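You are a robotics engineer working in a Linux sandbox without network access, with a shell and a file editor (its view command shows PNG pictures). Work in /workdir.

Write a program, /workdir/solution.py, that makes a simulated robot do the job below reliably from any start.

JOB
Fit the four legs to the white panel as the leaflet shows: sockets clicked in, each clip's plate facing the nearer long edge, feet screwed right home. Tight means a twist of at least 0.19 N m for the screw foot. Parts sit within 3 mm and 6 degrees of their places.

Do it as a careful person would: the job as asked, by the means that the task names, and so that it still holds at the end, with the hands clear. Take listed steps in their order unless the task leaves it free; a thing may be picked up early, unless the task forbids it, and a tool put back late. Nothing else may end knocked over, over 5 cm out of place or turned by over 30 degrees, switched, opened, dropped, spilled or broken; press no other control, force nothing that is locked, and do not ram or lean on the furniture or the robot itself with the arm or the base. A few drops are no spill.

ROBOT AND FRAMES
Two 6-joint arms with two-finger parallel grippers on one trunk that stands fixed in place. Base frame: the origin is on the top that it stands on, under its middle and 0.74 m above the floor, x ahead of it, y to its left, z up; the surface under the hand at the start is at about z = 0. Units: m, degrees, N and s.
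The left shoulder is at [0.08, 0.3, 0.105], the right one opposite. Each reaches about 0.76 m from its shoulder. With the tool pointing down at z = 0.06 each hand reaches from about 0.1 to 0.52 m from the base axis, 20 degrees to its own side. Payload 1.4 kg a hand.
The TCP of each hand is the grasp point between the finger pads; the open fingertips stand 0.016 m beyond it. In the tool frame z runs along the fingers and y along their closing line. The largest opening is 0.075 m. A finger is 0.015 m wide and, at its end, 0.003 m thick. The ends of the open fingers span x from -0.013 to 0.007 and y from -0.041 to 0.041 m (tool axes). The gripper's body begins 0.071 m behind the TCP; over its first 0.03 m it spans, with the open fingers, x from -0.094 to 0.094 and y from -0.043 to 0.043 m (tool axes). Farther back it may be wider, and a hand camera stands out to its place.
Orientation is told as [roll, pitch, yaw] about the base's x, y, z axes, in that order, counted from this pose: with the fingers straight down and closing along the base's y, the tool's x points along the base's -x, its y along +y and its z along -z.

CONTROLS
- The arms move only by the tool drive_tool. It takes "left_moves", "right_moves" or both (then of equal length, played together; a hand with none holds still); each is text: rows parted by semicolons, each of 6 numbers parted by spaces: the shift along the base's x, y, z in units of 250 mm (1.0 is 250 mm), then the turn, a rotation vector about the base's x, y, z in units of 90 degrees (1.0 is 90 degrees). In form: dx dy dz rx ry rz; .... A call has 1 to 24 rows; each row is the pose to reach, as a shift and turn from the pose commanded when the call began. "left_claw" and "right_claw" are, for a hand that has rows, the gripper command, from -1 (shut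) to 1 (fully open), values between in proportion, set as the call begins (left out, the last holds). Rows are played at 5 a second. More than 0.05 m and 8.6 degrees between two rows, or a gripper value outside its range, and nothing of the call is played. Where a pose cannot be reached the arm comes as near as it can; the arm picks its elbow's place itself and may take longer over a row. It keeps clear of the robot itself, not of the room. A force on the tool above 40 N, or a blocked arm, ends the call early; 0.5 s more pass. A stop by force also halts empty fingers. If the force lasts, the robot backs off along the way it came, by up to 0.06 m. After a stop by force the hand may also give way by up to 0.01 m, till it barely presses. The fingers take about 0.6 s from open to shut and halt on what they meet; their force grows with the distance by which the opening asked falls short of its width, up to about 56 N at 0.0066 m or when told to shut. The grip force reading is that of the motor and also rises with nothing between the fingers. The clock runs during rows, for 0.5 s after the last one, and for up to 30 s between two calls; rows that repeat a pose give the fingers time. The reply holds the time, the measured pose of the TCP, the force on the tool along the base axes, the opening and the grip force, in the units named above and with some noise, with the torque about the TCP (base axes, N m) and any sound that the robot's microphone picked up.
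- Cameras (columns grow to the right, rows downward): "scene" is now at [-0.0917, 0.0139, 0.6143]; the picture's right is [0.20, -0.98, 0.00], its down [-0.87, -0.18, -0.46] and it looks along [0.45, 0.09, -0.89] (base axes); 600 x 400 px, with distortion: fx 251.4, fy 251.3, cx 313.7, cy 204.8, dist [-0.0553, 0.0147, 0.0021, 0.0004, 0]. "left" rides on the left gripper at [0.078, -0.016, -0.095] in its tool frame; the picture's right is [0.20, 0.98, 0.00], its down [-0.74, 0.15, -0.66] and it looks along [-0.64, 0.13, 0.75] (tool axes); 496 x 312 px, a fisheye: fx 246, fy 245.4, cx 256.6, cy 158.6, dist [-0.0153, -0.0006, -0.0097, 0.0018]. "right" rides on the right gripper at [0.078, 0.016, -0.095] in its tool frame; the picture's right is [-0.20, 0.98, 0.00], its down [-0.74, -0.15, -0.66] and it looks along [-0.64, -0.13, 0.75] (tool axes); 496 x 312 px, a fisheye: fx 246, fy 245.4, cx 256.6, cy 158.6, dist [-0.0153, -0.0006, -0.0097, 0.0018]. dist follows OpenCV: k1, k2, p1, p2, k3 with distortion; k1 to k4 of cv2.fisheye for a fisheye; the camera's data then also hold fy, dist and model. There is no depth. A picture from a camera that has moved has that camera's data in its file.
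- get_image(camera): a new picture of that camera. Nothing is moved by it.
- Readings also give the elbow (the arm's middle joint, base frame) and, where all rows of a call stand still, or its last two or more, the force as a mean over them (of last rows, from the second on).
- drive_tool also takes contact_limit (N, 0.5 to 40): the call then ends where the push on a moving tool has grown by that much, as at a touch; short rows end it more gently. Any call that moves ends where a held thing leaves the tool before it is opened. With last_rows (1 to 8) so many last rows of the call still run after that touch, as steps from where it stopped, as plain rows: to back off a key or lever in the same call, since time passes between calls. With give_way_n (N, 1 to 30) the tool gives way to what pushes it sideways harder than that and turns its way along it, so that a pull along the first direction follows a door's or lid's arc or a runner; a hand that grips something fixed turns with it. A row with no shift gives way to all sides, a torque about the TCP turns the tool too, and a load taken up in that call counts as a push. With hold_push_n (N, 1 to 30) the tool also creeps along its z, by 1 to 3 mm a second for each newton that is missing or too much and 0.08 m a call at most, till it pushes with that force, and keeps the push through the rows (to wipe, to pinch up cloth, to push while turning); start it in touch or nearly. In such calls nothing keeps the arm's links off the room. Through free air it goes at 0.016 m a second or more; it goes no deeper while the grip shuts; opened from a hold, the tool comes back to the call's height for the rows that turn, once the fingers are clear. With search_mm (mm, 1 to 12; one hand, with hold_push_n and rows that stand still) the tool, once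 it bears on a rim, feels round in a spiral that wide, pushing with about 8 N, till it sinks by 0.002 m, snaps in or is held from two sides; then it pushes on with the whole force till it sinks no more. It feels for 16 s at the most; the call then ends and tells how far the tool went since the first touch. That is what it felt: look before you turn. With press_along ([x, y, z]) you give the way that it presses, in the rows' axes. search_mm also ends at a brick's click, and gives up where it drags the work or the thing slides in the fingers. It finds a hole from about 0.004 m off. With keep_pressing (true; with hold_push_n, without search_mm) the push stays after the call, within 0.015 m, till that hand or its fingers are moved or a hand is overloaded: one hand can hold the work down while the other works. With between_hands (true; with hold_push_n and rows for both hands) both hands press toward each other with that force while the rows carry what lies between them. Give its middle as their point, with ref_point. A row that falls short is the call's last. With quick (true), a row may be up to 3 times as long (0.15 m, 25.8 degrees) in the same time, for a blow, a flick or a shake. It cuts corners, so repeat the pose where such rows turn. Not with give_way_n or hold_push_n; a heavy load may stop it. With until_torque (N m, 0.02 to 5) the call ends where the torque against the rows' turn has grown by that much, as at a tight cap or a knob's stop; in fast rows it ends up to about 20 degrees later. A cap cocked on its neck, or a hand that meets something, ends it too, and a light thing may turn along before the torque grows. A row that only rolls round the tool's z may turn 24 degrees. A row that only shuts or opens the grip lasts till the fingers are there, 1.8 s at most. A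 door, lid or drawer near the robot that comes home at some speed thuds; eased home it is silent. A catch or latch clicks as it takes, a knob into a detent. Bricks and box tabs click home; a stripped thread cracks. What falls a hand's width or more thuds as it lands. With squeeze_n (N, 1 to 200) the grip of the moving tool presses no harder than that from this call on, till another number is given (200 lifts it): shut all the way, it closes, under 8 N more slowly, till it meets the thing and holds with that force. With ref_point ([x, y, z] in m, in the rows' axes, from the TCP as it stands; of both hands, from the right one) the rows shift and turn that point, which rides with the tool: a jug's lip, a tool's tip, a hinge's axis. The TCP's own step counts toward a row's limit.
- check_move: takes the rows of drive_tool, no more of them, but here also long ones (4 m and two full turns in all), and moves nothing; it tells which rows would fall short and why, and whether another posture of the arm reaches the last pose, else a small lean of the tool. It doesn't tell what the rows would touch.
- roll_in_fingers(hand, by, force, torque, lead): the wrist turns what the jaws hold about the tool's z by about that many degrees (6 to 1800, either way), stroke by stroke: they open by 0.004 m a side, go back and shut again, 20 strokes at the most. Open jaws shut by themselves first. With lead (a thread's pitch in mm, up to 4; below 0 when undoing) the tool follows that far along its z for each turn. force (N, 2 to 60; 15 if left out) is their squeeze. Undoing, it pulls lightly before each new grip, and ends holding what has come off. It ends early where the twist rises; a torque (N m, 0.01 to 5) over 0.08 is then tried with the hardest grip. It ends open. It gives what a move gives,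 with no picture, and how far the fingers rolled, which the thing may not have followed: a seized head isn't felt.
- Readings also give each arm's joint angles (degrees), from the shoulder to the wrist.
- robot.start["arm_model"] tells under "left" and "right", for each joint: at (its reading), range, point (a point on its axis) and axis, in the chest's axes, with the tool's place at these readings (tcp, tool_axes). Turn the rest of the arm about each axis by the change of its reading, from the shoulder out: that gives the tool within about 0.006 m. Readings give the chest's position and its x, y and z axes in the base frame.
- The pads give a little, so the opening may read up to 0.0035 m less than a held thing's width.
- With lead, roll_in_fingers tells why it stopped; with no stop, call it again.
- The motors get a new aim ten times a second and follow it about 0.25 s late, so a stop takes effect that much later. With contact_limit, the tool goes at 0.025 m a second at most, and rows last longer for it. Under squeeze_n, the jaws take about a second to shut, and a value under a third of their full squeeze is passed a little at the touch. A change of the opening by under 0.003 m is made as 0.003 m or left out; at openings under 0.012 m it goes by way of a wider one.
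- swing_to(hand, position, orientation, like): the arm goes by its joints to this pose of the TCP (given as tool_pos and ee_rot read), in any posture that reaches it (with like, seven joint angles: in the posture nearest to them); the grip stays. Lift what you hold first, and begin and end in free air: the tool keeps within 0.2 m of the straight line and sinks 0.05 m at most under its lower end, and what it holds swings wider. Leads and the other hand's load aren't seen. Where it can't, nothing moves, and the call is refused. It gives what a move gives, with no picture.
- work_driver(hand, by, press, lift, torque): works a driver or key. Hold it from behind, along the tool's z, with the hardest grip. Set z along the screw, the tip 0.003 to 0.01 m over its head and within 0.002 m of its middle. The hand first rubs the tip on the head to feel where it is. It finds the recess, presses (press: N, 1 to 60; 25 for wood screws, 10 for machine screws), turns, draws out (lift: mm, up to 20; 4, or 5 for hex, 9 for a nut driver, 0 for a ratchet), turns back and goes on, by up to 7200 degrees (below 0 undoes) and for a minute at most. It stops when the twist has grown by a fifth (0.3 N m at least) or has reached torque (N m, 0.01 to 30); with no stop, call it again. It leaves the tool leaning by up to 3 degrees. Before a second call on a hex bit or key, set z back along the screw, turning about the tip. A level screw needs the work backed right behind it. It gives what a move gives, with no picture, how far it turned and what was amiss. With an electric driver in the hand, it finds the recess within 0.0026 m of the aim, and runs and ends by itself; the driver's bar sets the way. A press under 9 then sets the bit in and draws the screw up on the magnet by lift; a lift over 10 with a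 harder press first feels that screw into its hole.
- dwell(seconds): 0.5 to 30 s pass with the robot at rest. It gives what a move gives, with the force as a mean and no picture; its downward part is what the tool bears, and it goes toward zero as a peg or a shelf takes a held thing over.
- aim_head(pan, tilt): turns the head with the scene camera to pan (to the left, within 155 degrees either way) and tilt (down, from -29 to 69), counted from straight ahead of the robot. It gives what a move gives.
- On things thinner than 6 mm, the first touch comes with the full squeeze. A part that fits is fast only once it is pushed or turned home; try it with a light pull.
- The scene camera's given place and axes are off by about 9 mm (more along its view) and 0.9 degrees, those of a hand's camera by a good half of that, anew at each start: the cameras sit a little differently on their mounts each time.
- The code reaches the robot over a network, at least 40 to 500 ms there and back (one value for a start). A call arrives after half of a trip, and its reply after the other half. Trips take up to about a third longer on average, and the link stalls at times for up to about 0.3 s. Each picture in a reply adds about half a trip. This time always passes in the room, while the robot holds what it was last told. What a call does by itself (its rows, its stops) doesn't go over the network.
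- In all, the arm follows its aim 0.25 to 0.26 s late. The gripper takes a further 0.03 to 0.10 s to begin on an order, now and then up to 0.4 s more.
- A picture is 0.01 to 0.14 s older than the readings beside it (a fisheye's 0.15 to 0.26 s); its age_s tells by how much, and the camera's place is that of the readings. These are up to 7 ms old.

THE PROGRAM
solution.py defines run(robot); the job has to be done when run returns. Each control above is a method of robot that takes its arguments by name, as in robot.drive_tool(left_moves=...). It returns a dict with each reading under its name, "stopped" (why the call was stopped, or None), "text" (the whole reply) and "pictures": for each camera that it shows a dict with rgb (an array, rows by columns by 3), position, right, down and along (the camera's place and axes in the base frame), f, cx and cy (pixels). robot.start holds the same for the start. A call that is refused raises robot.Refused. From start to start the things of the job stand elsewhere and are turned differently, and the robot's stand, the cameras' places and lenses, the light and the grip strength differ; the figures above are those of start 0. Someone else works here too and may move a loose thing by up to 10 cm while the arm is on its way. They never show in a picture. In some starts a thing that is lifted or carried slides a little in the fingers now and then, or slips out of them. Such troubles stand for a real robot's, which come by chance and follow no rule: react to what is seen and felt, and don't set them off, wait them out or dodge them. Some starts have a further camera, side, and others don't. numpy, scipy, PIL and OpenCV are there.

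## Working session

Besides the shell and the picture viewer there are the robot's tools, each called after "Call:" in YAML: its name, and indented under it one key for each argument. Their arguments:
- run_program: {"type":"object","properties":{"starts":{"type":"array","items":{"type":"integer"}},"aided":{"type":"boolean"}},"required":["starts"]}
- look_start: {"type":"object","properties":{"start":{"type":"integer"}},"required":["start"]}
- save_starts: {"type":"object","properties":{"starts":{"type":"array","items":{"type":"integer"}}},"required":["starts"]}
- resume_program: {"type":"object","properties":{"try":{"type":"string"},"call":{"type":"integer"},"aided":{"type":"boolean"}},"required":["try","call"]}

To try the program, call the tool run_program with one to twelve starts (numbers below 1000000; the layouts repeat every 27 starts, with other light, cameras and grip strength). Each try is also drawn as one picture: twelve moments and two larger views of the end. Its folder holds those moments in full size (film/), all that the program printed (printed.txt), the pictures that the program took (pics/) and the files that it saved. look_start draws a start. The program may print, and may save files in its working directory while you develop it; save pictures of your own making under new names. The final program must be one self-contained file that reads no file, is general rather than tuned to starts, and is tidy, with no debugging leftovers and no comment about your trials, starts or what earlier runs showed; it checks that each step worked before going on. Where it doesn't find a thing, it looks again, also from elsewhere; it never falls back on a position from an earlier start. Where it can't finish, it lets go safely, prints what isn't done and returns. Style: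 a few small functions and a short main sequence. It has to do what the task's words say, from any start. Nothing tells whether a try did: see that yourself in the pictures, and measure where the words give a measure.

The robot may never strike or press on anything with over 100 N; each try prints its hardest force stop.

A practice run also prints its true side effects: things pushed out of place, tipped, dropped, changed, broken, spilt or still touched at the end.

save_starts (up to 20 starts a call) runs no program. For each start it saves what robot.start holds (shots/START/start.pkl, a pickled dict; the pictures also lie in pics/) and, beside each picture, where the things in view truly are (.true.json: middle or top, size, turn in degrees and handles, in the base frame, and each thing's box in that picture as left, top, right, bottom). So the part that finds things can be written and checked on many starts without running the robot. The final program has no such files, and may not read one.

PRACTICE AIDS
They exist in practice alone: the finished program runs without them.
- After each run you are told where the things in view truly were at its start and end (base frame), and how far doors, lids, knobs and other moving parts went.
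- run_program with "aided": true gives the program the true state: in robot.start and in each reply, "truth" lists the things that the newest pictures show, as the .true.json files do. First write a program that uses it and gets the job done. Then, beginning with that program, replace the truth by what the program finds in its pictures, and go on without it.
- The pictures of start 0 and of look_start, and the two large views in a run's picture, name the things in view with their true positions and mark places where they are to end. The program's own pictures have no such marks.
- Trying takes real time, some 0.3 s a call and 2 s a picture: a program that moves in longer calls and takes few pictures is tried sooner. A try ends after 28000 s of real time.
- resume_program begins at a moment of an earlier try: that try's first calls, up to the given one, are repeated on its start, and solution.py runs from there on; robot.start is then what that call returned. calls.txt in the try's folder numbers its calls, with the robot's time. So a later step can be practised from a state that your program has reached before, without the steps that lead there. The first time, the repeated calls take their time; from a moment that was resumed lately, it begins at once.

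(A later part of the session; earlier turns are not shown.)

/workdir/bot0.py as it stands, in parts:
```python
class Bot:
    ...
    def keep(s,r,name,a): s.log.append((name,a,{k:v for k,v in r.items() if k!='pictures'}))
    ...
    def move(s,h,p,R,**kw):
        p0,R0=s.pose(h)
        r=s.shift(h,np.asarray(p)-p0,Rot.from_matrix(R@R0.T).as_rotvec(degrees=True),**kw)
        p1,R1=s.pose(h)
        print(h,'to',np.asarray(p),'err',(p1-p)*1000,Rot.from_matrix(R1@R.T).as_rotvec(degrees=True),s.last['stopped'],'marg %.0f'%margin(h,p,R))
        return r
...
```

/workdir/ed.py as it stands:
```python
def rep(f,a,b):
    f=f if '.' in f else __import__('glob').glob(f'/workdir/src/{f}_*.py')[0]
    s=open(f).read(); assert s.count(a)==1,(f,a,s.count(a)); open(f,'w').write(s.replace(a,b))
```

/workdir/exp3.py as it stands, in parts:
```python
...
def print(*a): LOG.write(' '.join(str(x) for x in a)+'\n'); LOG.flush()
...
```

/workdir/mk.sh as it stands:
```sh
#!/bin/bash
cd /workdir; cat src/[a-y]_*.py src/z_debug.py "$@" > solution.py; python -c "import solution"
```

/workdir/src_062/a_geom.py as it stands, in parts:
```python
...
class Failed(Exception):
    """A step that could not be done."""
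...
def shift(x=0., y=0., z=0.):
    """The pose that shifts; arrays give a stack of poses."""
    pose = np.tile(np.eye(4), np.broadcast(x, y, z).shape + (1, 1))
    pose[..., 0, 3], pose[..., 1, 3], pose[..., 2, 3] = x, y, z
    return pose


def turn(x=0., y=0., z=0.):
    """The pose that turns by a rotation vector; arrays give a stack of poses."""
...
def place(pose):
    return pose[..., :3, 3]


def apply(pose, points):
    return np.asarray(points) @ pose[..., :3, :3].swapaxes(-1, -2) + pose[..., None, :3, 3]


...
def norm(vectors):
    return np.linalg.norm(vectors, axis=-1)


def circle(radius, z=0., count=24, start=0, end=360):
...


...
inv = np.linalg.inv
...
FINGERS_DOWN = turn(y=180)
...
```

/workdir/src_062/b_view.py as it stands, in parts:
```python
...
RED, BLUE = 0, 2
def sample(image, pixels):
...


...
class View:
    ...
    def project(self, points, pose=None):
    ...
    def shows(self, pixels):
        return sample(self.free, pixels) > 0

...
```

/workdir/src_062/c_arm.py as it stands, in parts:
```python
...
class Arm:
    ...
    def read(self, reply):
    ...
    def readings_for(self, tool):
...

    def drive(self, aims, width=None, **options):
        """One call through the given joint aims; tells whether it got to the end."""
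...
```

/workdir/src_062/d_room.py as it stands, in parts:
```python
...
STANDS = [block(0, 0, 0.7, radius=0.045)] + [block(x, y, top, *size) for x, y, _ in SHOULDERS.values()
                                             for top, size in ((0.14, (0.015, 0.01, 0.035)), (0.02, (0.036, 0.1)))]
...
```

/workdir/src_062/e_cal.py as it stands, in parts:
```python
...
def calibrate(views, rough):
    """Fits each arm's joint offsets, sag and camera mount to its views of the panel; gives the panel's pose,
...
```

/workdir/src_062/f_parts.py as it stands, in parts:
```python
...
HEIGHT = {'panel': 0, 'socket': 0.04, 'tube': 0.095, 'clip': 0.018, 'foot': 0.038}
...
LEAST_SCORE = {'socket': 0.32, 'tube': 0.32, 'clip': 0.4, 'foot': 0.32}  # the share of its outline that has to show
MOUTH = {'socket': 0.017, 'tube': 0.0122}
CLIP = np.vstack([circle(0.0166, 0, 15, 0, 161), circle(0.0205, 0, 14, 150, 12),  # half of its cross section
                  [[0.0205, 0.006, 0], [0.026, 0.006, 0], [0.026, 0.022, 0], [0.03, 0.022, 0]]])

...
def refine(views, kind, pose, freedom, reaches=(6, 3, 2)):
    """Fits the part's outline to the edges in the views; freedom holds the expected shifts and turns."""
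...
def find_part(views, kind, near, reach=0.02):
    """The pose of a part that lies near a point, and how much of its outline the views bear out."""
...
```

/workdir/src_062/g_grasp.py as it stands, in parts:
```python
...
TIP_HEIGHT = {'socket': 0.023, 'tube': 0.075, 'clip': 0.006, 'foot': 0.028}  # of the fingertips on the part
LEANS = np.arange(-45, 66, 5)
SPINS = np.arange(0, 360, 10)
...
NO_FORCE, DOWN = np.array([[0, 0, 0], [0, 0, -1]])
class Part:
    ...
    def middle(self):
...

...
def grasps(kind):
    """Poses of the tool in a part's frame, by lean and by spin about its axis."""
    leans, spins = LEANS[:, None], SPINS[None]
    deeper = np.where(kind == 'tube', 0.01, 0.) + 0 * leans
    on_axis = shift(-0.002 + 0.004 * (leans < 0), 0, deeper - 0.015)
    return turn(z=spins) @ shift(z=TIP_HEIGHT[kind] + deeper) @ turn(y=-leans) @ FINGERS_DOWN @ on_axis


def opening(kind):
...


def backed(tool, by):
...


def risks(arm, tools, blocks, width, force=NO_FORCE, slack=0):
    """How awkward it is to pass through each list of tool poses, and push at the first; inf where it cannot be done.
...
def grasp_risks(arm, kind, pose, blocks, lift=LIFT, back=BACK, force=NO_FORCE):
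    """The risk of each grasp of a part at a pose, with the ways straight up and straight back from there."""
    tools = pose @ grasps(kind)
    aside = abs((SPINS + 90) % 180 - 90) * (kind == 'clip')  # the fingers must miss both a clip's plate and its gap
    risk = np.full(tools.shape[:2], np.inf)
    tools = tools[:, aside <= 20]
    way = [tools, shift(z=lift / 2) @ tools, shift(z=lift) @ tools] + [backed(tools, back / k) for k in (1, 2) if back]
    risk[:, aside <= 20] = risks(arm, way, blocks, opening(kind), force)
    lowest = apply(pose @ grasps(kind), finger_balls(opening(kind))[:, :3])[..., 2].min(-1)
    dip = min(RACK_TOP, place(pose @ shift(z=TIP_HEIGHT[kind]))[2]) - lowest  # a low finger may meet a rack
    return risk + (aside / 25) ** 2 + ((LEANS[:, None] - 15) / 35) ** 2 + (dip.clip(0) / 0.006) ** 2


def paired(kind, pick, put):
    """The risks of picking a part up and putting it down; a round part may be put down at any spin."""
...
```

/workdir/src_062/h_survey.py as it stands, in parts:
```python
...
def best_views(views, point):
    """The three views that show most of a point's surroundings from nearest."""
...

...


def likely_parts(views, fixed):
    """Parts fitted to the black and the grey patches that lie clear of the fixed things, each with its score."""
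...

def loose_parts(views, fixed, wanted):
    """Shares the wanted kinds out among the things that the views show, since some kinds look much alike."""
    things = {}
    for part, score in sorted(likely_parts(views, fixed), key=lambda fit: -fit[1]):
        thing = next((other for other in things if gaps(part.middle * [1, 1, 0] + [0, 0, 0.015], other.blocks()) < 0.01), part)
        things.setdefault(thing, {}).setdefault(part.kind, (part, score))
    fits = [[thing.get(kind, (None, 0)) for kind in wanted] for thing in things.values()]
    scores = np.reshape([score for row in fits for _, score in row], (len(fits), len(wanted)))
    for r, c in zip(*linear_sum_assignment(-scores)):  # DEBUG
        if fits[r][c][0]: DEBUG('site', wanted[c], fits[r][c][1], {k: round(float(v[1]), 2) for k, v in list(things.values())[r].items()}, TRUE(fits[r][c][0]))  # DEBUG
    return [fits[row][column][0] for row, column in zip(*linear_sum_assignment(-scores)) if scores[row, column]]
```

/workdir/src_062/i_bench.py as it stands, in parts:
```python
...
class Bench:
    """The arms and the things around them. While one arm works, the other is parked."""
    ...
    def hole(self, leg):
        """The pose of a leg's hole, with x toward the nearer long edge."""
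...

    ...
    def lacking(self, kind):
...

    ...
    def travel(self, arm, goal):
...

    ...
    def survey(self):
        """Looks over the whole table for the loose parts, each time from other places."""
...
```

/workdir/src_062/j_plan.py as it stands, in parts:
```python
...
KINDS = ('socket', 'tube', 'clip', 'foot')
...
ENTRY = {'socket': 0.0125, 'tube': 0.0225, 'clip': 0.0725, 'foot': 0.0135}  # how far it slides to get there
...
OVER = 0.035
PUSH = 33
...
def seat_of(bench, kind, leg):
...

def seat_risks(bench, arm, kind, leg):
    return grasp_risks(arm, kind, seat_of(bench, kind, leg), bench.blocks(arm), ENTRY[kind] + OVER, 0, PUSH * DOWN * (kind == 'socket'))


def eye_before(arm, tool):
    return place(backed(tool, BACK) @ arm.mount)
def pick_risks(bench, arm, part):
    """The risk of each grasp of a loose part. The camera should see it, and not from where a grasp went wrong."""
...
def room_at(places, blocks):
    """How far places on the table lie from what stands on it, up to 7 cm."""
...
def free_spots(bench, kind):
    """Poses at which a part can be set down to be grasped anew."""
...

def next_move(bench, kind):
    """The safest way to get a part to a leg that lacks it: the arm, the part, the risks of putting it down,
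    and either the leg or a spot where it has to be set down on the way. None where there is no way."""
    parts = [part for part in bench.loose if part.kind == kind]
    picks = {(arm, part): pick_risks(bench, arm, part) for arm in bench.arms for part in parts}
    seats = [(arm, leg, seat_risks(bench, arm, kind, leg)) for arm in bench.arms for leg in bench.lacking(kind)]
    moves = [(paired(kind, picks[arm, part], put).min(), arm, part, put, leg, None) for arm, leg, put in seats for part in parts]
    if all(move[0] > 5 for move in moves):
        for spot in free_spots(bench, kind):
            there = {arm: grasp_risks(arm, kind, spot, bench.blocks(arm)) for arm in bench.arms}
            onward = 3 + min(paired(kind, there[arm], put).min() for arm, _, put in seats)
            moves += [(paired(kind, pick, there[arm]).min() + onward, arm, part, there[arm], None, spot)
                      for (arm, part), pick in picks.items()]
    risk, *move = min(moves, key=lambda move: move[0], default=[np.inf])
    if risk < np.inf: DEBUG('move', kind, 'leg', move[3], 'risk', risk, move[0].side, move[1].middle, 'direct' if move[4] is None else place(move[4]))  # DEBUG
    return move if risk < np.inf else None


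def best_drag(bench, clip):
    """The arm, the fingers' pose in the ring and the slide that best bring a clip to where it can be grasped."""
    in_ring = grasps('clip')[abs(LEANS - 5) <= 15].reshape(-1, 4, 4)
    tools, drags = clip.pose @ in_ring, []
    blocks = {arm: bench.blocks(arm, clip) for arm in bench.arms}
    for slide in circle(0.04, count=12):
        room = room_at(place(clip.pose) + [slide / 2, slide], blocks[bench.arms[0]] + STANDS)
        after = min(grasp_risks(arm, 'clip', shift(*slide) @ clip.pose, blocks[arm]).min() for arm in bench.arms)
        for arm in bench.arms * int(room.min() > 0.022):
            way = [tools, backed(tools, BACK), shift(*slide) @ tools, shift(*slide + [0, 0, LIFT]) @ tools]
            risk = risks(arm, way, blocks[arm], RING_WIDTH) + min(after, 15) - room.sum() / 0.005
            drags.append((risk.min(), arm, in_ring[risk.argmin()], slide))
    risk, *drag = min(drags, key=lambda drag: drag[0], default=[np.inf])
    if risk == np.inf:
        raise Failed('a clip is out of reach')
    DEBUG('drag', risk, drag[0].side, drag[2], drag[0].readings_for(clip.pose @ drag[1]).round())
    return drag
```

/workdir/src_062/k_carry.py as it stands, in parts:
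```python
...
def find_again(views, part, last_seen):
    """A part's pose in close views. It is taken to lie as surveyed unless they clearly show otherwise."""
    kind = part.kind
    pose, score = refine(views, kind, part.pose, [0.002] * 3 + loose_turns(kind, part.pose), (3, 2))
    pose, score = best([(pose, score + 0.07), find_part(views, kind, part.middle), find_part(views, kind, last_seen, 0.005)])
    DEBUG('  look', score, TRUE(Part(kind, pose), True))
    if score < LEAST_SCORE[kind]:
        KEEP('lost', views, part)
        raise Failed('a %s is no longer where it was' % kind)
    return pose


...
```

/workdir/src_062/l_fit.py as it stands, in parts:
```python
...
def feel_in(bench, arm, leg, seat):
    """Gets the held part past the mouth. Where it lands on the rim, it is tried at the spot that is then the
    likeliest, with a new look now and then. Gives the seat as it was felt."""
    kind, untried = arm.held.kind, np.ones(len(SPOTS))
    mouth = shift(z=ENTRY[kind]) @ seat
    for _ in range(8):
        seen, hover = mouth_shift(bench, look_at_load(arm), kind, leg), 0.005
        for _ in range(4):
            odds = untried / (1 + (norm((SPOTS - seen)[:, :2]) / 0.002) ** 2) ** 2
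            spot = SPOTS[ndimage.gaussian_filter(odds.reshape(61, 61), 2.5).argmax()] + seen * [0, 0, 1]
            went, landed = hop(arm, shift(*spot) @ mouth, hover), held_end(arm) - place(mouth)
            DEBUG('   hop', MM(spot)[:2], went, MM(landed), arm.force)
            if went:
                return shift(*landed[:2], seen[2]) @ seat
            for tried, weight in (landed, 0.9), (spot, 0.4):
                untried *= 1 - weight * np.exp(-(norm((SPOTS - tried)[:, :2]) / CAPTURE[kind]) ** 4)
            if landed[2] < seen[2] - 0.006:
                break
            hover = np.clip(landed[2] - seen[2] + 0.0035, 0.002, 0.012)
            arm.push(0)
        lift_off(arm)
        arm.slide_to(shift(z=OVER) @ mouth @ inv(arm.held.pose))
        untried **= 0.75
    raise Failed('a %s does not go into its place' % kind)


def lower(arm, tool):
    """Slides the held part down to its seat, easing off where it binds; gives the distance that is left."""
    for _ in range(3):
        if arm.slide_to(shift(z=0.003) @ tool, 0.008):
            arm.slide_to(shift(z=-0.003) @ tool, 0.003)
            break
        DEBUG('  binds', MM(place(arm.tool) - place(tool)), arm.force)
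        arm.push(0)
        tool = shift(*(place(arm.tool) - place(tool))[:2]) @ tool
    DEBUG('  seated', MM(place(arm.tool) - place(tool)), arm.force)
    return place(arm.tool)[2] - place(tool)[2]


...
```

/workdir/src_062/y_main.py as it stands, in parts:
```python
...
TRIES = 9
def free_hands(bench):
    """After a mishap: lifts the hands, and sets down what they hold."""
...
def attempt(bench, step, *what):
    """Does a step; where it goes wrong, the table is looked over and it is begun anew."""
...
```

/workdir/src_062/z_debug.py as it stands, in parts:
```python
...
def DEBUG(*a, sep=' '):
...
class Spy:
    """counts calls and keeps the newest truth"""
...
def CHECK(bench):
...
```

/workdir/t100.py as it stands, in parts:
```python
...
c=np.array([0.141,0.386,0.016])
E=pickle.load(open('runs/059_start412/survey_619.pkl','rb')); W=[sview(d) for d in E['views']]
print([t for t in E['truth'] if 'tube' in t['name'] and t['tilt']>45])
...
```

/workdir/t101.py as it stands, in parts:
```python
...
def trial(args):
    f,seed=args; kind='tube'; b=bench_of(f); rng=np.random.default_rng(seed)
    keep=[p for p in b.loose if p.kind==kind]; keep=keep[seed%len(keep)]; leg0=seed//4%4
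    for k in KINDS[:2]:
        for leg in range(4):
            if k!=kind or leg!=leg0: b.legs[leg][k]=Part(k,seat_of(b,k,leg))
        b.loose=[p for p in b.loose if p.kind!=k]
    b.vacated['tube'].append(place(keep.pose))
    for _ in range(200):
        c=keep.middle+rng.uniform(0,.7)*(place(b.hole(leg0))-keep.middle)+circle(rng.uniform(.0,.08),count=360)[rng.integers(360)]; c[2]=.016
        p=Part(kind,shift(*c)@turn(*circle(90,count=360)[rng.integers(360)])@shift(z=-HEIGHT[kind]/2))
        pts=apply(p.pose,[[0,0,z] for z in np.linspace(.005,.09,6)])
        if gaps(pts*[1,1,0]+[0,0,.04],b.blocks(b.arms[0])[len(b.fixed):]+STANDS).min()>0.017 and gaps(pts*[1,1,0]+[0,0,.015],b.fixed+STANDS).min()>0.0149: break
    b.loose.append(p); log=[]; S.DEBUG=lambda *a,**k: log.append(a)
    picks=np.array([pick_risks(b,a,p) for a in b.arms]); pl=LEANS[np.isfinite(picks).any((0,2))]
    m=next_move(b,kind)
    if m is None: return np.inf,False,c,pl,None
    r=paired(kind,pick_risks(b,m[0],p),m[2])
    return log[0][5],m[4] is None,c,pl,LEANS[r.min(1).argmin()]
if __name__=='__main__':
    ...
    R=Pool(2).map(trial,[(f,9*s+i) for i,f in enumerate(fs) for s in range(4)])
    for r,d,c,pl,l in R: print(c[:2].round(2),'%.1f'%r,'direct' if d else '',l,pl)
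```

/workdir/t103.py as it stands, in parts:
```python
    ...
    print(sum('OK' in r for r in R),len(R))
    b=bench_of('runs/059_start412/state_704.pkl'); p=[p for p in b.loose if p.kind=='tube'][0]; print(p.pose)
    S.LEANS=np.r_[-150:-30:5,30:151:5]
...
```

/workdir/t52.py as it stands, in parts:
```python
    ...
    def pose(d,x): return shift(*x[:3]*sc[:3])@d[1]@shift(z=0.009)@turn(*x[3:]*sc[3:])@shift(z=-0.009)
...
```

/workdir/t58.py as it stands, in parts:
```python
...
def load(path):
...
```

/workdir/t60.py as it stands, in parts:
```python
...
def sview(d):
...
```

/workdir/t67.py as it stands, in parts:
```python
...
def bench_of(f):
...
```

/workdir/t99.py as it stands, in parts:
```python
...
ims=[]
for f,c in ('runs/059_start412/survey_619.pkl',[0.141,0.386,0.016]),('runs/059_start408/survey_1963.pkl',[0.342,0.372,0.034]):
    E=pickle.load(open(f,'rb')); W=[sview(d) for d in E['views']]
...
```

```bash
cd /workdir && python - <<'E'
from ed import rep
rep('g','LEANS = np.arange(-45, 66, 5)','LEANS = np.r_[-135:-65:10, -65:70:5, 75:140:10]  # of the hand from a part\'s axis; the large ones are for a lying tube')
rep('j','''def seat_risks(bench, arm, kind, leg):
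    return grasp_risks(arm, kind, seat_of(bench, kind, leg), bench.blocks(arm), ENTRY[kind] + OVER, 0, PUSH * DOWN * (kind == 'socket'))
''','''def seat_risks(bench, arm, kind, leg):
    risk = grasp_risks(arm, kind, seat_of(bench, kind, leg), bench.blocks(arm), ENTRY[kind] + OVER, 0, PUSH * DOWN * (kind == 'socket'))
    blind = (LEANS < -45) | (LEANS > (50 if kind == 'tube' else 65))  # the camera would not see the seat
    return np.where(blind[:, None], np.inf, risk)
''')
s=open('src/j_plan.py').read()
a=s.index('def next_move'); b=s.index('def best_drag')
s=s[:a]+'''def lying_spots(bench):
    """Poses at which a tube can be laid down, so that it can then be stood up."""
    blocks = bench.blocks(bench.arms[0]) + STANDS
    poses = [spot @ shift(z=0.016) @ turn(z=yaw) @ turn(y=90) @ shift(z=-0.048)
             for spot in free_spots(bench, 'tube') for yaw in range(0, 360, 30)]
    return [pose for pose in poses if room_at(apply(pose, [[0, 0, 0], [0, 0, 0.095]]), blocks).min() > 0.03]


def next_move(bench, kind):
    """The safest way to get a part to a leg that lacks it: the arm, the part, the risks of putting it down,
    and either the leg or a spot where it has to be set down on the way. None where there is no way."""
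    picks = [(arm, part, pick_risks(bench, arm, part)) for arm in bench.arms for part in bench.loose if part.kind == kind]
    puts = [(arm, seat_risks(bench, arm, kind, leg), leg, None) for arm in bench.arms for leg in bench.lacking(kind)]
    for spots, enough in ([], 5), (free_spots(bench, kind), 25), (lying_spots(bench) * (kind == 'tube'), 0):
        later = list(puts)
        for spot in spots:
            there = {arm: grasp_risks(arm, kind, spot, bench.blocks(arm)) for arm in bench.arms}
            onward = 3 + min(paired(kind, there[arm], put).min() for arm, put, *_ in later)
            puts += [(arm, there[arm] + onward, None, spot) for arm in bench.arms]
        moves = [(paired(kind, pick, put).min(), arm, part, put, *where)
                 for arm, part, pick in picks for putting, put, *where in puts if putting is arm]
        risk, *move = min(moves, key=lambda move: move[0], default=[np.inf])
        if risk < enough:
            break
    if risk < np.inf: DEBUG('move', kind, 'leg', move[3], 'risk', risk, move[0].side, move[1].middle, 'direct' if move[4] is None else (place(move[4]), move[4][:3, 2].round(1)))  # DEBUG
    return move if risk < np.inf else None


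'''+s[b:]
open('src/j_plan.py','w').write(s)
E
./mk.sh; python - <<'E'
s=open('/workdir/t101.py').read()
s=s.replace("    b.vacated['tube'].append(place(keep.pose))","    b.vacated['tube']+=[place(p.pose) for p in tubes[:1+seed%4]]+[place(keep.pose)]; b.vacated['socket']+=socks")
s=s.replace("keep=[p for p","socks=[place(p.pose) for p in b.loose if p.kind=='socket' and p.pose[2,2]>.997]; tubes=keep=[p for p")
s=s.replace("return log[0][5],m[4] is None,c,pl,","return log[0][5],log[0][-1],c,pl,").replace("'direct' if d else '',l,pl)","d,l,pl[[0,-1]] if len(pl) else '')\n    print(sum(np.isfinite(r[0]) for r in R),len(R))")
open('/workdir/t101.py','w').write(s)
E
time python t101.py | sed 's/array//g'
```

```text
[0.1  0.14] 51.0 (([0.086 , 0.0416, 0.016 ]), ([ 0.5, -0.9,  0. ])) 105 [105 125]
[0.26 0.48] 15.1 (([0.2028, 0.7036, 0.0014]), ([0., 0., 1.])) 60 [-125  115]
[0.52 0.36] 45.7 (([0.1612, 0.7276, 0.0174]), ([ 0.9, -0.5,  0. ])) 105 [105 125]
[0.37 0.37] 52.3 (([0.086 , 0.0416, 0.016 ]), ([ 0.5, -0.9,  0. ])) 115 [-125  125]
[0.23 0.4 ] inf False None 
[0.41 0.71] 61.7 (([-0.0115,  0.5398,  0.0182]), ([1., 0., 0.])) -105 [-105 -105]
[0.39 0.41] 26.8 (([0.0365, 0.5398, 0.0022]), ([0., 0., 1.])) -55 [-105  -55]
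[0.05 0.45] 15.4 (([0.11, 0.  , 0.  ]), ([0., 0., 1.])) 60 [-85 125]
[0.26 0.31] 14.9 (([0.3272, 0.6317, 0.0007]), ([0., 0., 1.])) 60 [-105  105]
[0.36 0.45] 15.9 (([0.405 , 0.5201, 0.0012]), ([0., 0., 1.])) 60 [-125  125]
[0.46 0.21] inf False None 
[0.33 0.66] 51.0 (([0.0884, 0.004 , 0.016 ]), ([ 0.9, -0.5,  0. ])) 95 [ 95 125]
[0.49 0.45] inf False None 
[0.27 0.48] 38.9 (([0.2306, 0.4459, 0.0169]), ([-0.9,  0.5,  0. ])) 85 [-125  125]
[0.46 0.42] inf False None 
[0.2  0.73] 16.5 (([ 0.13, -0.06,  0.  ]), ([0., 0., 1.])) 60 [-95  85]
[0.09 0.52] 43.2 (([ 0.0684, -0.084 ,  0.016 ]), ([0.9, 0.5, 0. ])) 75 [ 75 125]
[0.32 0.52] 26.0 (([ 0.11, -0.06,  0.  ]), ([0., 0., 1.])) -55 [-105  -55]
[0.39 0.43] 57.2 (([0.0437, 0.5053, 0.016 ]), ([ 0.9, -0.5,  0. ])) -115 [-125  125]
[0.32 0.41] 15.4 (([0.3844, 0.4792, 0.0004]), ([0., 0., 1.])) 60 [-105   95]
[0.42 0.35] 31.1 (([0.0537, 0.537 , 0.0016]), ([0., 0., 1.])) -65 [-105  -65]
[0.14 0.31] inf False None 
[0.35 0.47] 37.3 (([0.1017, 0.537 , 0.0176]), ([-1.,  0.,  0.])) 75 [-125  125]
[0.05 0.5 ] 17.5 (([ 0.11, -0.1 ,  0.  ]), ([0., 0., 1.])) 60 [-115  125]
[0.28 0.44] 15.3 (([ 0.11, -0.06,  0.  ]), ([0., 0., 1.])) 60 [-125  115]
[0.37 0.54] 41.8 (([0.1907, 0.4647, 0.0176]), ([-0.9,  0.5,  0. ])) 95 [ 95 125]
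[0.15 0.14] 58.7 (([ 0.1516, -0.036 ,  0.016 ]), ([-0.9, -0.5,  0. ])) -105 [-115 -105]
[0.19 0.46] 17.2 (([ 0.11, -0.06,  0.  ]), ([0., 0., 1.])) 65 [ 65 125]
[0.52 0.47] 29.3 (([ 0.11, -0.1 ,  0.  ]), ([0., 0., 1.])) -55 [-85 -55]
[0.18 0.38] inf False None 
[0.12 0.41] 43.8 (([ 0.062, -0.1  ,  0.016]), ([1., 0., 0.])) 95 [-85 125]
[0.55 0.56] 52.7 (([0.1698, 0.39  , 0.0164]), ([0., 1., 0.])) 125 [125 125]
[0.51 0.52] 54.0 (([0.082, 0.14 , 0.016]), ([1., 0., 0.])) 115 [115 125]
[0.36 0.58] 45.4 (([0.082, 0.14 , 0.016]), ([1., 0., 0.])) 95 [ 95 125]
[0.43 0.45] 22.5 (([ 0.3617,  0.7572, -0.0003]), ([0., 0., 1.])) 65 [-125  125]
[0.49 0.37] 25.9 (([ 0.11, -0.12,  0.  ]), ([0., 0., 1.])) -55 [-95 -55]
[0.43 0.37] 56.5 (([0.5017, 0.5214, 0.0168]), ([-0.9,  0.5,  0. ])) -85 [-125  125]
[0.38 0.36] 15.2 (([ 0.13, -0.06,  0.  ]), ([0., 0., 1.])) 60 [-105  125]
[0.29 0.37] 34.5 (([ 0.4082,  0.4607, -0.0006]), ([0., 0., 1.])) -65 [-115  -65]
[0.14 0.23] inf False None 
[0.42 0.53] 44.1 (([0.11 , 0.168, 0.016]), ([-0., -1.,  0.])) 85 [-125  125]
[0.41 0.34] 26.6 (([ 0.4167,  0.5543, -0.0006]), ([0., 0., 1.])) -55 [-105  -55]
[0.15 0.34] 54.3 (([0.11 , 0.168, 0.016]), ([-0., -1.,  0.])) 95 [95 95]
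[0.43 0.41] 53.4 (([0.11 , 0.168, 0.016]), ([-0., -1.,  0.])) 95 [-125  125]
[0.23 0.34] 55.4 (([0.0412, 0.5313, 0.0154]), ([ 0.9, -0.5,  0. ])) -115 [-115 -115]
[0.17 0.43] 16.8 (([ 0.13, -0.08,  0.  ]), ([0., 0., 1.])) 65 [-125  125]
[0.49 0.53] 52.1 (([0.0348, 0.5073, 0.0154]), ([1., 0., 0.])) 105 [-125  125]
[0.46 0.35] 44.8 (([0.0348, 0.5073, 0.0154]), ([1., 0., 0.])) 85 [-95 125]
41 48
real	1m16.638s
user	2m24.458s
sys	0m3.845s
```

```bash
cd /workdir && cat > t105.py <<'E'
from t60 import *
import glob
FLIP=shift(z=.095)@turn(x=180)
for f in sorted(glob.glob('runs/059_start412/survey_*.pkl'),key=lambda p:int(p.split('_')[-1][:-4]))[1:]:
    D=pickle.load(open(f,'rb')); V=[sview(d) for d in D['views']]
    for v in V: v.mingled=()
    L=[(p,s) for p,s in likely_parts(V,D['fixed']) if p.kind=='tube' and norm(p.middle-[.14,.385,.016])<.04]
    p,s=max(L,key=lambda x:x[1]); P=p.pose if p.pose[1,2]<0 else p.pose@FLIP
    out=[]
    for v in V:
        e=place(inv(P)@v.pose)-[0,0,.0475]; c=e[2]/norm(e)
        if v.shows(v.project(apply(P,[[0,0,0],[0,0,.095]]))).all() and abs(c)>.3:
            a,b=[refine([v],'tube',Q,[.003]*3+[2,2,0],(3,2))[1] for Q in (P,P@FLIP)]
            out.append('%.1f/%.2f:%+.2f'%(c,norm(e),a-b))
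    print(f[-9:-4],'%.2f'%s,p.middle.round(3),p.pose[:3,2].round(2),' '.join(out))
E
python t105.py
```

```text
y_619 0.45 [0.138 0.377 0.016] [-0.36 -0.93 -0.  ] -0.4/0.31:+0.13 -0.4/0.32:+0.15 -0.6/0.38:+0.13 -0.4/0.38:+0.10 0.3/0.44:-0.06 0.6/0.47:-0.13 0.8/0.51:+0.03 0.9/0.94:-0.02
y_703 0.82 [0.142 0.385 0.015] [-0.36 -0.93 -0.01] -0.4/0.31:+0.16 -0.5/0.37:+0.19 0.5/0.46:+0.04 0.7/0.50:+0.06
y_799 0.47 [0.137 0.376 0.016] [-0.35 -0.93 -0.04] -0.4/0.31:+0.12 -0.4/0.33:+0.12 -0.4/0.38:+0.12 0.5/0.47:-0.09 0.7/0.50:+0.04 0.7/0.61:-0.08
y_892 0.89 [0.141 0.385 0.015] [-0.36 -0.93 -0.02] -0.4/0.30:+0.17 -0.4/0.31:+0.16 -0.6/0.37:+0.21 0.4/0.45:-0.07 0.6/0.49:+0.07 0.8/0.52:+0.05
y_988 0.48 [0.137 0.376 0.016] [-0.36 -0.93 -0.03] -0.4/0.31:+0.13 -0.3/0.33:+0.13 0.3/0.41:-0.05 -0.5/0.38:+0.10 0.5/0.46:-0.19 0.7/0.50:+0.04 0.7/0.62:+0.06
_1081 0.45 [0.138 0.376 0.017] [-0.36 -0.93  0.  ] -0.4/0.31:+0.13 -0.3/0.32:+0.15 -0.6/0.37:+0.21 -0.3/0.38:+0.09 0.3/0.44:-0.05 0.6/0.48:-0.22 0.8/0.51:+0.08 0.9/0.94:-0.01
_1165 0.82 [0.142 0.385 0.015] [-0.36 -0.93 -0.01] -0.4/0.31:+0.17 -0.5/0.37:+0.20 0.5/0.46:+0.01 0.7/0.50:+0.11
_1261 0.88 [0.142 0.385 0.015] [-0.35 -0.94 -0.03] -0.4/0.31:+0.18 -0.3/0.32:+0.16 0.3/0.41:-0.09 -0.6/0.37:+0.27 -0.4/0.38:+0.19 0.6/0.48:-0.01 0.8/0.51:+0.02 0.8/0.62:-0.05
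```

```bash
cd /workdir && cat > t105.py <<'E'
from t60 import *
import glob
FLIP=shift(z=.095)@turn(x=180)
DISC=np.vstack([circle(r,count=12) for r in (.004,.008,.012)])
def rough(v,Q):
    """Q: facing end is the lower end"""
    Q,s=refine([v],'tube',Q,[.003]*3+[2,2,0],(3,2))
    b=sample(v.rgb[...,BLUE],v.project(apply(Q,DISC))); return b.std()/(b.mean()+5)
def show(V,P):
    out=[[],[]]
    for v in V:
        for k,Q in enumerate((P,P@FLIP)):
            e=place(inv(Q)@v.pose); c=-e[2]/norm(e)
            if v.shows(v.project(apply(Q,[[0,0,0],[0,0,.095]]))).all() and c>.25 and norm(e)<.6: out[k].append('%.1f:%.2f'%(c,rough(v,Q)))
    return 'closed '+' '.join(out[0])+' | open '+' '.join(out[1])
for f in sorted(glob.glob('runs/059_start412/survey_*.pkl'),key=lambda p:int(p.split('_')[-1][:-4]))[1:5]:
    D=pickle.load(open(f,'rb')); V=[sview(d) for d in D['views']]
    P=shift(.142,.385,.015)@turn(z=-111)@turn(y=90)@shift(z=-.0475)
    print(show(V,P))
D=pickle.load(open('runs/059_start408/survey_1963.pkl','rb')); V=[sview(d) for d in D['views']]
P,s=find_part(best_views(V,np.array([0.342,0.372,0.034])),'tube',[0.342,0.372,0.034]); print(s,P[:3,2],show(V,P))
for f in sorted(glob.glob('runs/062_start*/survey_1??.pkl')):
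    D=pickle.load(open(f,'rb')); V=[sview(d) for d in D['views']]
    st=pickle.load(open(f.replace('survey_','state_').replace(f[-7:-4]+'.pkl','%d.pkl'%(int(f[-7:-4])+1)),'rb'))
    P=[p for k,p in st['loose'] if k=='tube'][0]; print(f[14:17],show(V,P)[:150])
E
python t105.py
```

```text
closed 0.5:0.12 | open 0.3:0.28 0.6:0.53 0.8:0.60
closed 0.4:0.15 | open 0.4:0.36 0.6:0.60
closed 0.5:0.13 0.3:0.12 | open 0.5:0.52 0.7:0.61 0.7:0.51
closed 0.4:0.13 | open 0.3:0.32 0.6:0.55 0.8:0.62
0.5565909451342064 [ 0.984  -0.1782 -0.0044] closed 0.4:0.18 0.8:0.42 | open 
417 closed  | open 0.9:0.82 0.8:0.60 0.8:0.90 0.6:0.70 0.6:0.50
418 closed  | open 0.8:0.71 0.6:0.44 1.0:1.28
419 closed  | open 0.6:0.38 0.5:0.19 0.4:0.19 0.9:0.94 0.5:0.19
420 closed  | open 0.6:0.32 0.4:0.20 0.8:0.81 0.6:0.46
421 closed  | open 0.8:0.67 0.7:0.50 0.5:0.33 0.9:1.12
422 closed  | open 1.0:1.25 0.9:0.73 0.8:1.00 0.7:0.99 0.4:0.22
423 closed  | open 0.7:0.51 0.5:0.28 0.4:0.22 1.0:1.30 0.8:1.04
424 closed  | open 0.9:0.71 0.7:0.51 0.6:0.34 1.0:1.16 0.9:1.16 0.4:0.24
425 closed  | open 0.6:0.40 0.5:0.26 0.4:0.16 0.5:0.36
426 closed  | open 0.6:0.28 0.4:0.21 0.8:0.84 0.6:0.52
427 closed  | open 0.8:0.72 0.7:0.61 0.9:0.97 0.9:1.11 0.4:0.27
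428 closed  | open 0.9:1.14 0.9:1.17 0.8:0.98 0.7:0.75 0.6:0.62 0.6:0.56 0.6:0.56 0.6:0.01 0.7:0.73 0.7:0.76 0.6:0.51 0.4:0.26
```

```bash
cd /workdir && python - <<'E'
from ed import rep
rep('f','''MOUTH = {'socket': 0.017, 'tube': 0.0122}
''','''MOUTH = {'socket': 0.017, 'tube': 0.0122}
END_OVER_END = shift(z=HEIGHT['tube']) @ turn(x=180)
''')
rep('h','''def loose_parts(views''','''def mottled(views, pose):
    """How much less plain than a closed one the lower end of a lying tube looks."""
    disc, total = np.vstack([circle(radius, count=12) for radius in (0.004, 0.008, 0.012)]), 0
    for view in views:
        eye = place(inv(pose) @ view.pose)
        facing = -eye[2] / norm(eye)
        if facing > 0.3 and norm(eye) < 0.6 and view.shows(view.project(apply(pose, disc))).all():
            seen = refine([view], 'tube', pose, [0.003] * 3 + [2, 2, 0], (3, 2))[0]
            blue = sample(view.rgb[..., BLUE], view.project(apply(seen, disc)))
            total += facing * (blue.std() / (blue.mean() + 5) - 0.45 * facing)
    return total


def right_way_round(views, part):
    """The part; if it is a lying tube, with its open end taken as its top."""
    if part.kind == 'tube' and part.pose[2, 2] < 0.5:
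        pose = find_part(best_views(views, part.middle), 'tube', part.middle)[0]
        DEBUG('ends', mottled(views, pose), mottled(views, pose @ END_OVER_END), pose[:3, 2].round(2))
        part.pose = min(pose, pose @ END_OVER_END, key=lambda pose: mottled(views, pose))
    return part


def loose_parts(views''')
rep('h','''    return [fits[row][column][0] for row, column in zip(*linear_sum_assignment(-scores)) if scores[row, column]]
''','''    return [right_way_round(views, fits[row][column][0])
            for row, column in zip(*linear_sum_assignment(-scores)) if scores[row, column]]
''')
rep('k','''        raise Failed('a %s is no longer where it was' % kind)
    return pose
''','''        raise Failed('a %s is no longer where it was' % kind)
    return pose @ END_OVER_END if kind == 'tube' and pose[:3, 2] @ part.pose[:3, 2] < 0 else pose
''')
rep('l','''    for _ in range(3):
        move = next_move''','''    for _ in range(4):
        move = next_move''')
E
./mk.sh; cat > t106.py <<'E'
from t67 import *
import time
S.DEBUG=print
for f in 'runs/059_start412/survey_619.pkl','runs/059_start412/survey_703.pkl':
    D=pickle.load(open(f,'rb')); V=[sview(d) for d in D['views']]
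    b=bench_of(f.replace('survey_619','state_620').replace('survey_703','state_704'))
    S.DEBUG=lambda *a,**k: print(*a) if a[0]!='site' else None
    b.loose=loose_parts(V,b.fixed,[k for k in KINDS for _ in b.lacking(k)])
    print([(p.middle.round(3),p.pose[:3,2].round(2)) for p in b.loose if p.kind=='tube'])
    t=time.time(); print(next_move(b,'tube') is not None,time.time()-t)
E
python t106.py
```

```text
ends -0.08854995623886106 0.33619881573505617 [-0.36 -0.93 -0.02]
[(array([0.141, 0.385, 0.015]), array([-0.36, -0.93, -0.02]))]
False 3.959758996963501
ends -0.05879214381788819 0.2703905218022468 [-0.36 -0.93 -0.02]
[(array([0.141, 0.385, 0.015]), array([-0.36, -0.93, -0.02]))]
False 3.757704496383667
```

```bash
cd /workdir && python - <<'E'
from ed import rep
rep('g',"LEANS = np.r_[-135:-65:10, -65:70:5, 75:140:10]  # of the hand from a part's axis; the large ones are for a lying tube",
"LEANS = np.r_[-305:-230:10, -125:-65:10, -65:70:5, 75:130:10, 235:310:10]  # the large ones are for a lying tube")
rep('g','''    """Poses of the tool in a part's frame, by lean and by spin about its axis."""
    leans, spins = LEANS[:, None], SPINS[None]
    deeper = np.where(kind == 'tube', 0.01, 0.) + 0 * leans
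    on_axis = shift(-0.002 + 0.004 * (leans < 0), 0, deeper - 0.015)
    return turn(z=spins) @ shift(z=TIP_HEIGHT[kind] + deeper) @ turn(y=-leans) @ FINGERS_DOWN @ on_axis
''','''    """Poses of the tool in a part's frame, by lean and by spin about its axis. Leans past a half turn take the part
    by its lower end."""
    leans, deeper = LEANS[:, None], 0.01 * (kind == 'tube')
    height = np.where(abs(leans) < 180, TIP_HEIGHT[kind] + deeper, deeper)
    on_axis = shift(-0.002 + 0.004 * (leans < 0), 0, deeper - 0.015)
    return turn(z=SPINS) @ shift(z=height) @ turn(y=-leans) @ FINGERS_DOWN @ on_axis
''')
rep('g','''    return risk + (aside / 25) ** 2 + ((LEANS[:, None] - 15) / 35) ** 2 + (dip.clip(0) / 0.006) ** 2
''','''    return risk + (aside / 25) ** 2 + ((LEANS[:, None].clip(-70, 100) - 15) / 35) ** 2 + (dip.clip(0) / 0.006) ** 2
''')
rep('g','''    tools = pose @ grasps(kind)
    aside = abs((SPINS + 90) % 180 - 90) * (kind == 'clip')  # the fingers must miss both a clip's plate and its gap
    risk = np.full(tools.shape[:2], np.inf)
    tools = tools[:, aside <= 20]
    way = [tools, shift(z=lift / 2) @ tools, shift(z=lift) @ tools] + [backed(tools, back / k) for k in (1, 2) if back]
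    risk[:, aside <= 20] = risks(arm, way, blocks, opening(kind), force)
''','''    aside = abs((SPINS + 90) % 180 - 90) * (kind == 'clip')  # the fingers must miss both a clip's plate and its gap
    usable = (aside <= 20) & ((abs(LEANS[:, None] - 10) <= 55) | (kind == 'tube'))
    tools, risk = (pose @ grasps(kind))[usable], np.full(usable.shape, np.inf)
    way = [tools, shift(z=lift / 2) @ tools, shift(z=lift) @ tools] + [backed(tools, back / k) for k in (1, 2) if back]
    risk[usable] = risks(arm, way, blocks, opening(kind), force)
''')
rep('j','''    blind = (LEANS < -45) | (LEANS > (50 if kind == 'tube' else 65))  # the camera would not see the seat
''','''    blind = (abs(LEANS) > 50) & (kind == 'tube')  # the camera would not see the socket
''')
E
./mk.sh; python t106.py; time python t101.py | sed 's/array//g' | awk '{print}' | cut -c1-110 | grep "inf\|^4\| -\?[23][0-9][0-9] \["
```

```text
ends -0.08854995623886106 0.33619881573505617 [-0.36 -0.93 -0.02]
[(array([0.141, 0.385, 0.015]), array([-0.36, -0.93, -0.02]))]
move tube leg None risk 49.59115783151577 left [0.1413 0.3846 0.0152] (array([ 0.1516, -0.076 ,  0.016 ]), array([-0.9, -0.5,  0. ]))
True 4.499797582626343
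ends -0.05879214381788819 0.2703905218022468 [-0.36 -0.93 -0.02]
[(array([0.141, 0.385, 0.015]), array([-0.36, -0.93, -0.02]))]
move tube leg None risk 50.19757868186619 left [0.1412 0.3847 0.015 ] (array([ 0.1516, -0.076 ,  0.016 ]), array([-0.9, -0.5,  0. ]))
True 4.444085597991943
[0.37 0.37] 46.1 (([0.3845, 0.7244, 0.0156]), ([ 0.5, -0.9,  0. ])) -295 [-295  275]
[0.23 0.4 ] 38.6 (([0.0845, 0.5398, 0.0182]), ([-1.,  0.,  0.])) -285 [-295  285]
[0.41 0.71] 46.3 (([0.0845, 0.5398, 0.0182]), ([-1.,  0.,  0.])) -295 [-295 -105]
[0.46 0.21] 53.0 (([ 0.082, -0.08 ,  0.016]), ([1., 0., 0.])) -275 [-275 -275]
[0.49 0.45] inf False None 
[0.27 0.48] 38.8 (([0.2131, 0.4283, 0.0169]), ([-0.5,  0.9,  0. ])) -295 [-295  285]
[0.46 0.42] 44.8 (([0.2306, 0.4459, 0.0169]), ([-0.9,  0.5,  0. ])) -265 [-275 -235]
[0.14 0.31] inf False None 
[0.18 0.38] 45.3 (([ 0.062, -0.1  ,  0.016]), ([1., 0., 0.])) -295 [-295  305]
[0.14 0.23] 49.9 (([ 0.1716, -0.036 ,  0.016 ]), ([-0.9, -0.5,  0. ])) 265 [245 275]
[0.42 0.53] 43.9 (([0.11 , 0.168, 0.016]), ([-0., -1.,  0.])) -295 [-295  295]
[0.43 0.41] 46.3 (([0.11 , 0.168, 0.016]), ([-0., -1.,  0.])) -285 [-295  295]
[0.46 0.35] 41.9 (([0.0348, 0.5073, 0.0154]), ([1., 0., 0.])) -295 [-295  305]
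46 48
real	1m29.951s
user	2m49.709s
sys	0m6.410s
```

```bash
cd /workdir && for d in runs/0{55,59,62}_start*; do awk '/ move /{k=$3} /grasp lean/&&k=="tube"{l=$4} / shut /&&k=="tube"{print l}' $d/log.txt; done | sort -n | uniq -c | tr '\n' ';'; cat > x32.py <<'E'
_pick_risks, _seat_risks = pick_risks, seat_risks
@guarded
def run(robot):
    import os
    global pick_risks, seat_risks
    here = int(os.getcwd().split('_start')[-1].split('_')[0]); rng = np.random.default_rng(here)
    bench = Bench(Spy(robot)); bench.calibrate()
    attempt(bench, add_part, 'socket'); CHECK(bench)
    leg = [k for k in range(4) if bench.legs[k]][0]
    seat_risks = lambda bench, arm, kind, k: _seat_risks(bench, arm, kind, k) + (np.inf if k != leg else 0)
    tubes = [p for p in bench.loose if p.kind == 'tube']; mine = tubes[rng.integers(len(tubes))]
    others = [p.middle for p in tubes if p is not mine]
    pick_risks = lambda bench, arm, part: _pick_risks(bench, arm, part) + (np.inf if part.kind == 'tube' and min(norm(part.middle - o) for o in others) < 0.02 else 0)
    arm, part, put, _, spot = next_move(bench, 'tube')
    pick(bench, arm, part, put)
    t = arm.tool; way = place(bench.hole(leg)) - place(t); way[2] = 0
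    goal = shift(*way * rng.uniform(0.1, 0.6) + [0, 0, 0.03]) @ t @ turn(y=rng.uniform(-15, 15))
    bench.travel(arm, arm.readings_for(goal))
    arm.drive([arm.aim + [0.7 * k, 0, 0, 0, 0, 0] for k in range(1, 7)], 0.05)
    DEBUG('DROPPED', place(arm.tool))
    free_hands(bench); bench.survey(); CHECK(bench)
    DEBUG('truth', [(t['centre'], t['tilt']) for t in SPY[0].truth if 'tube' in t['name'] and t['tilt'] > 20])
    global TRIES; TRIES = 3
    attempt(bench, add_part, 'tube'); CHECK(bench)
    print('done')
E
./mk.sh xs.py x32.py
```

```text
      5 5;      2 10;      5 15;     81 20;     35 25;      9 30;      3 35;      1 40;      1 45;      2 50;
```

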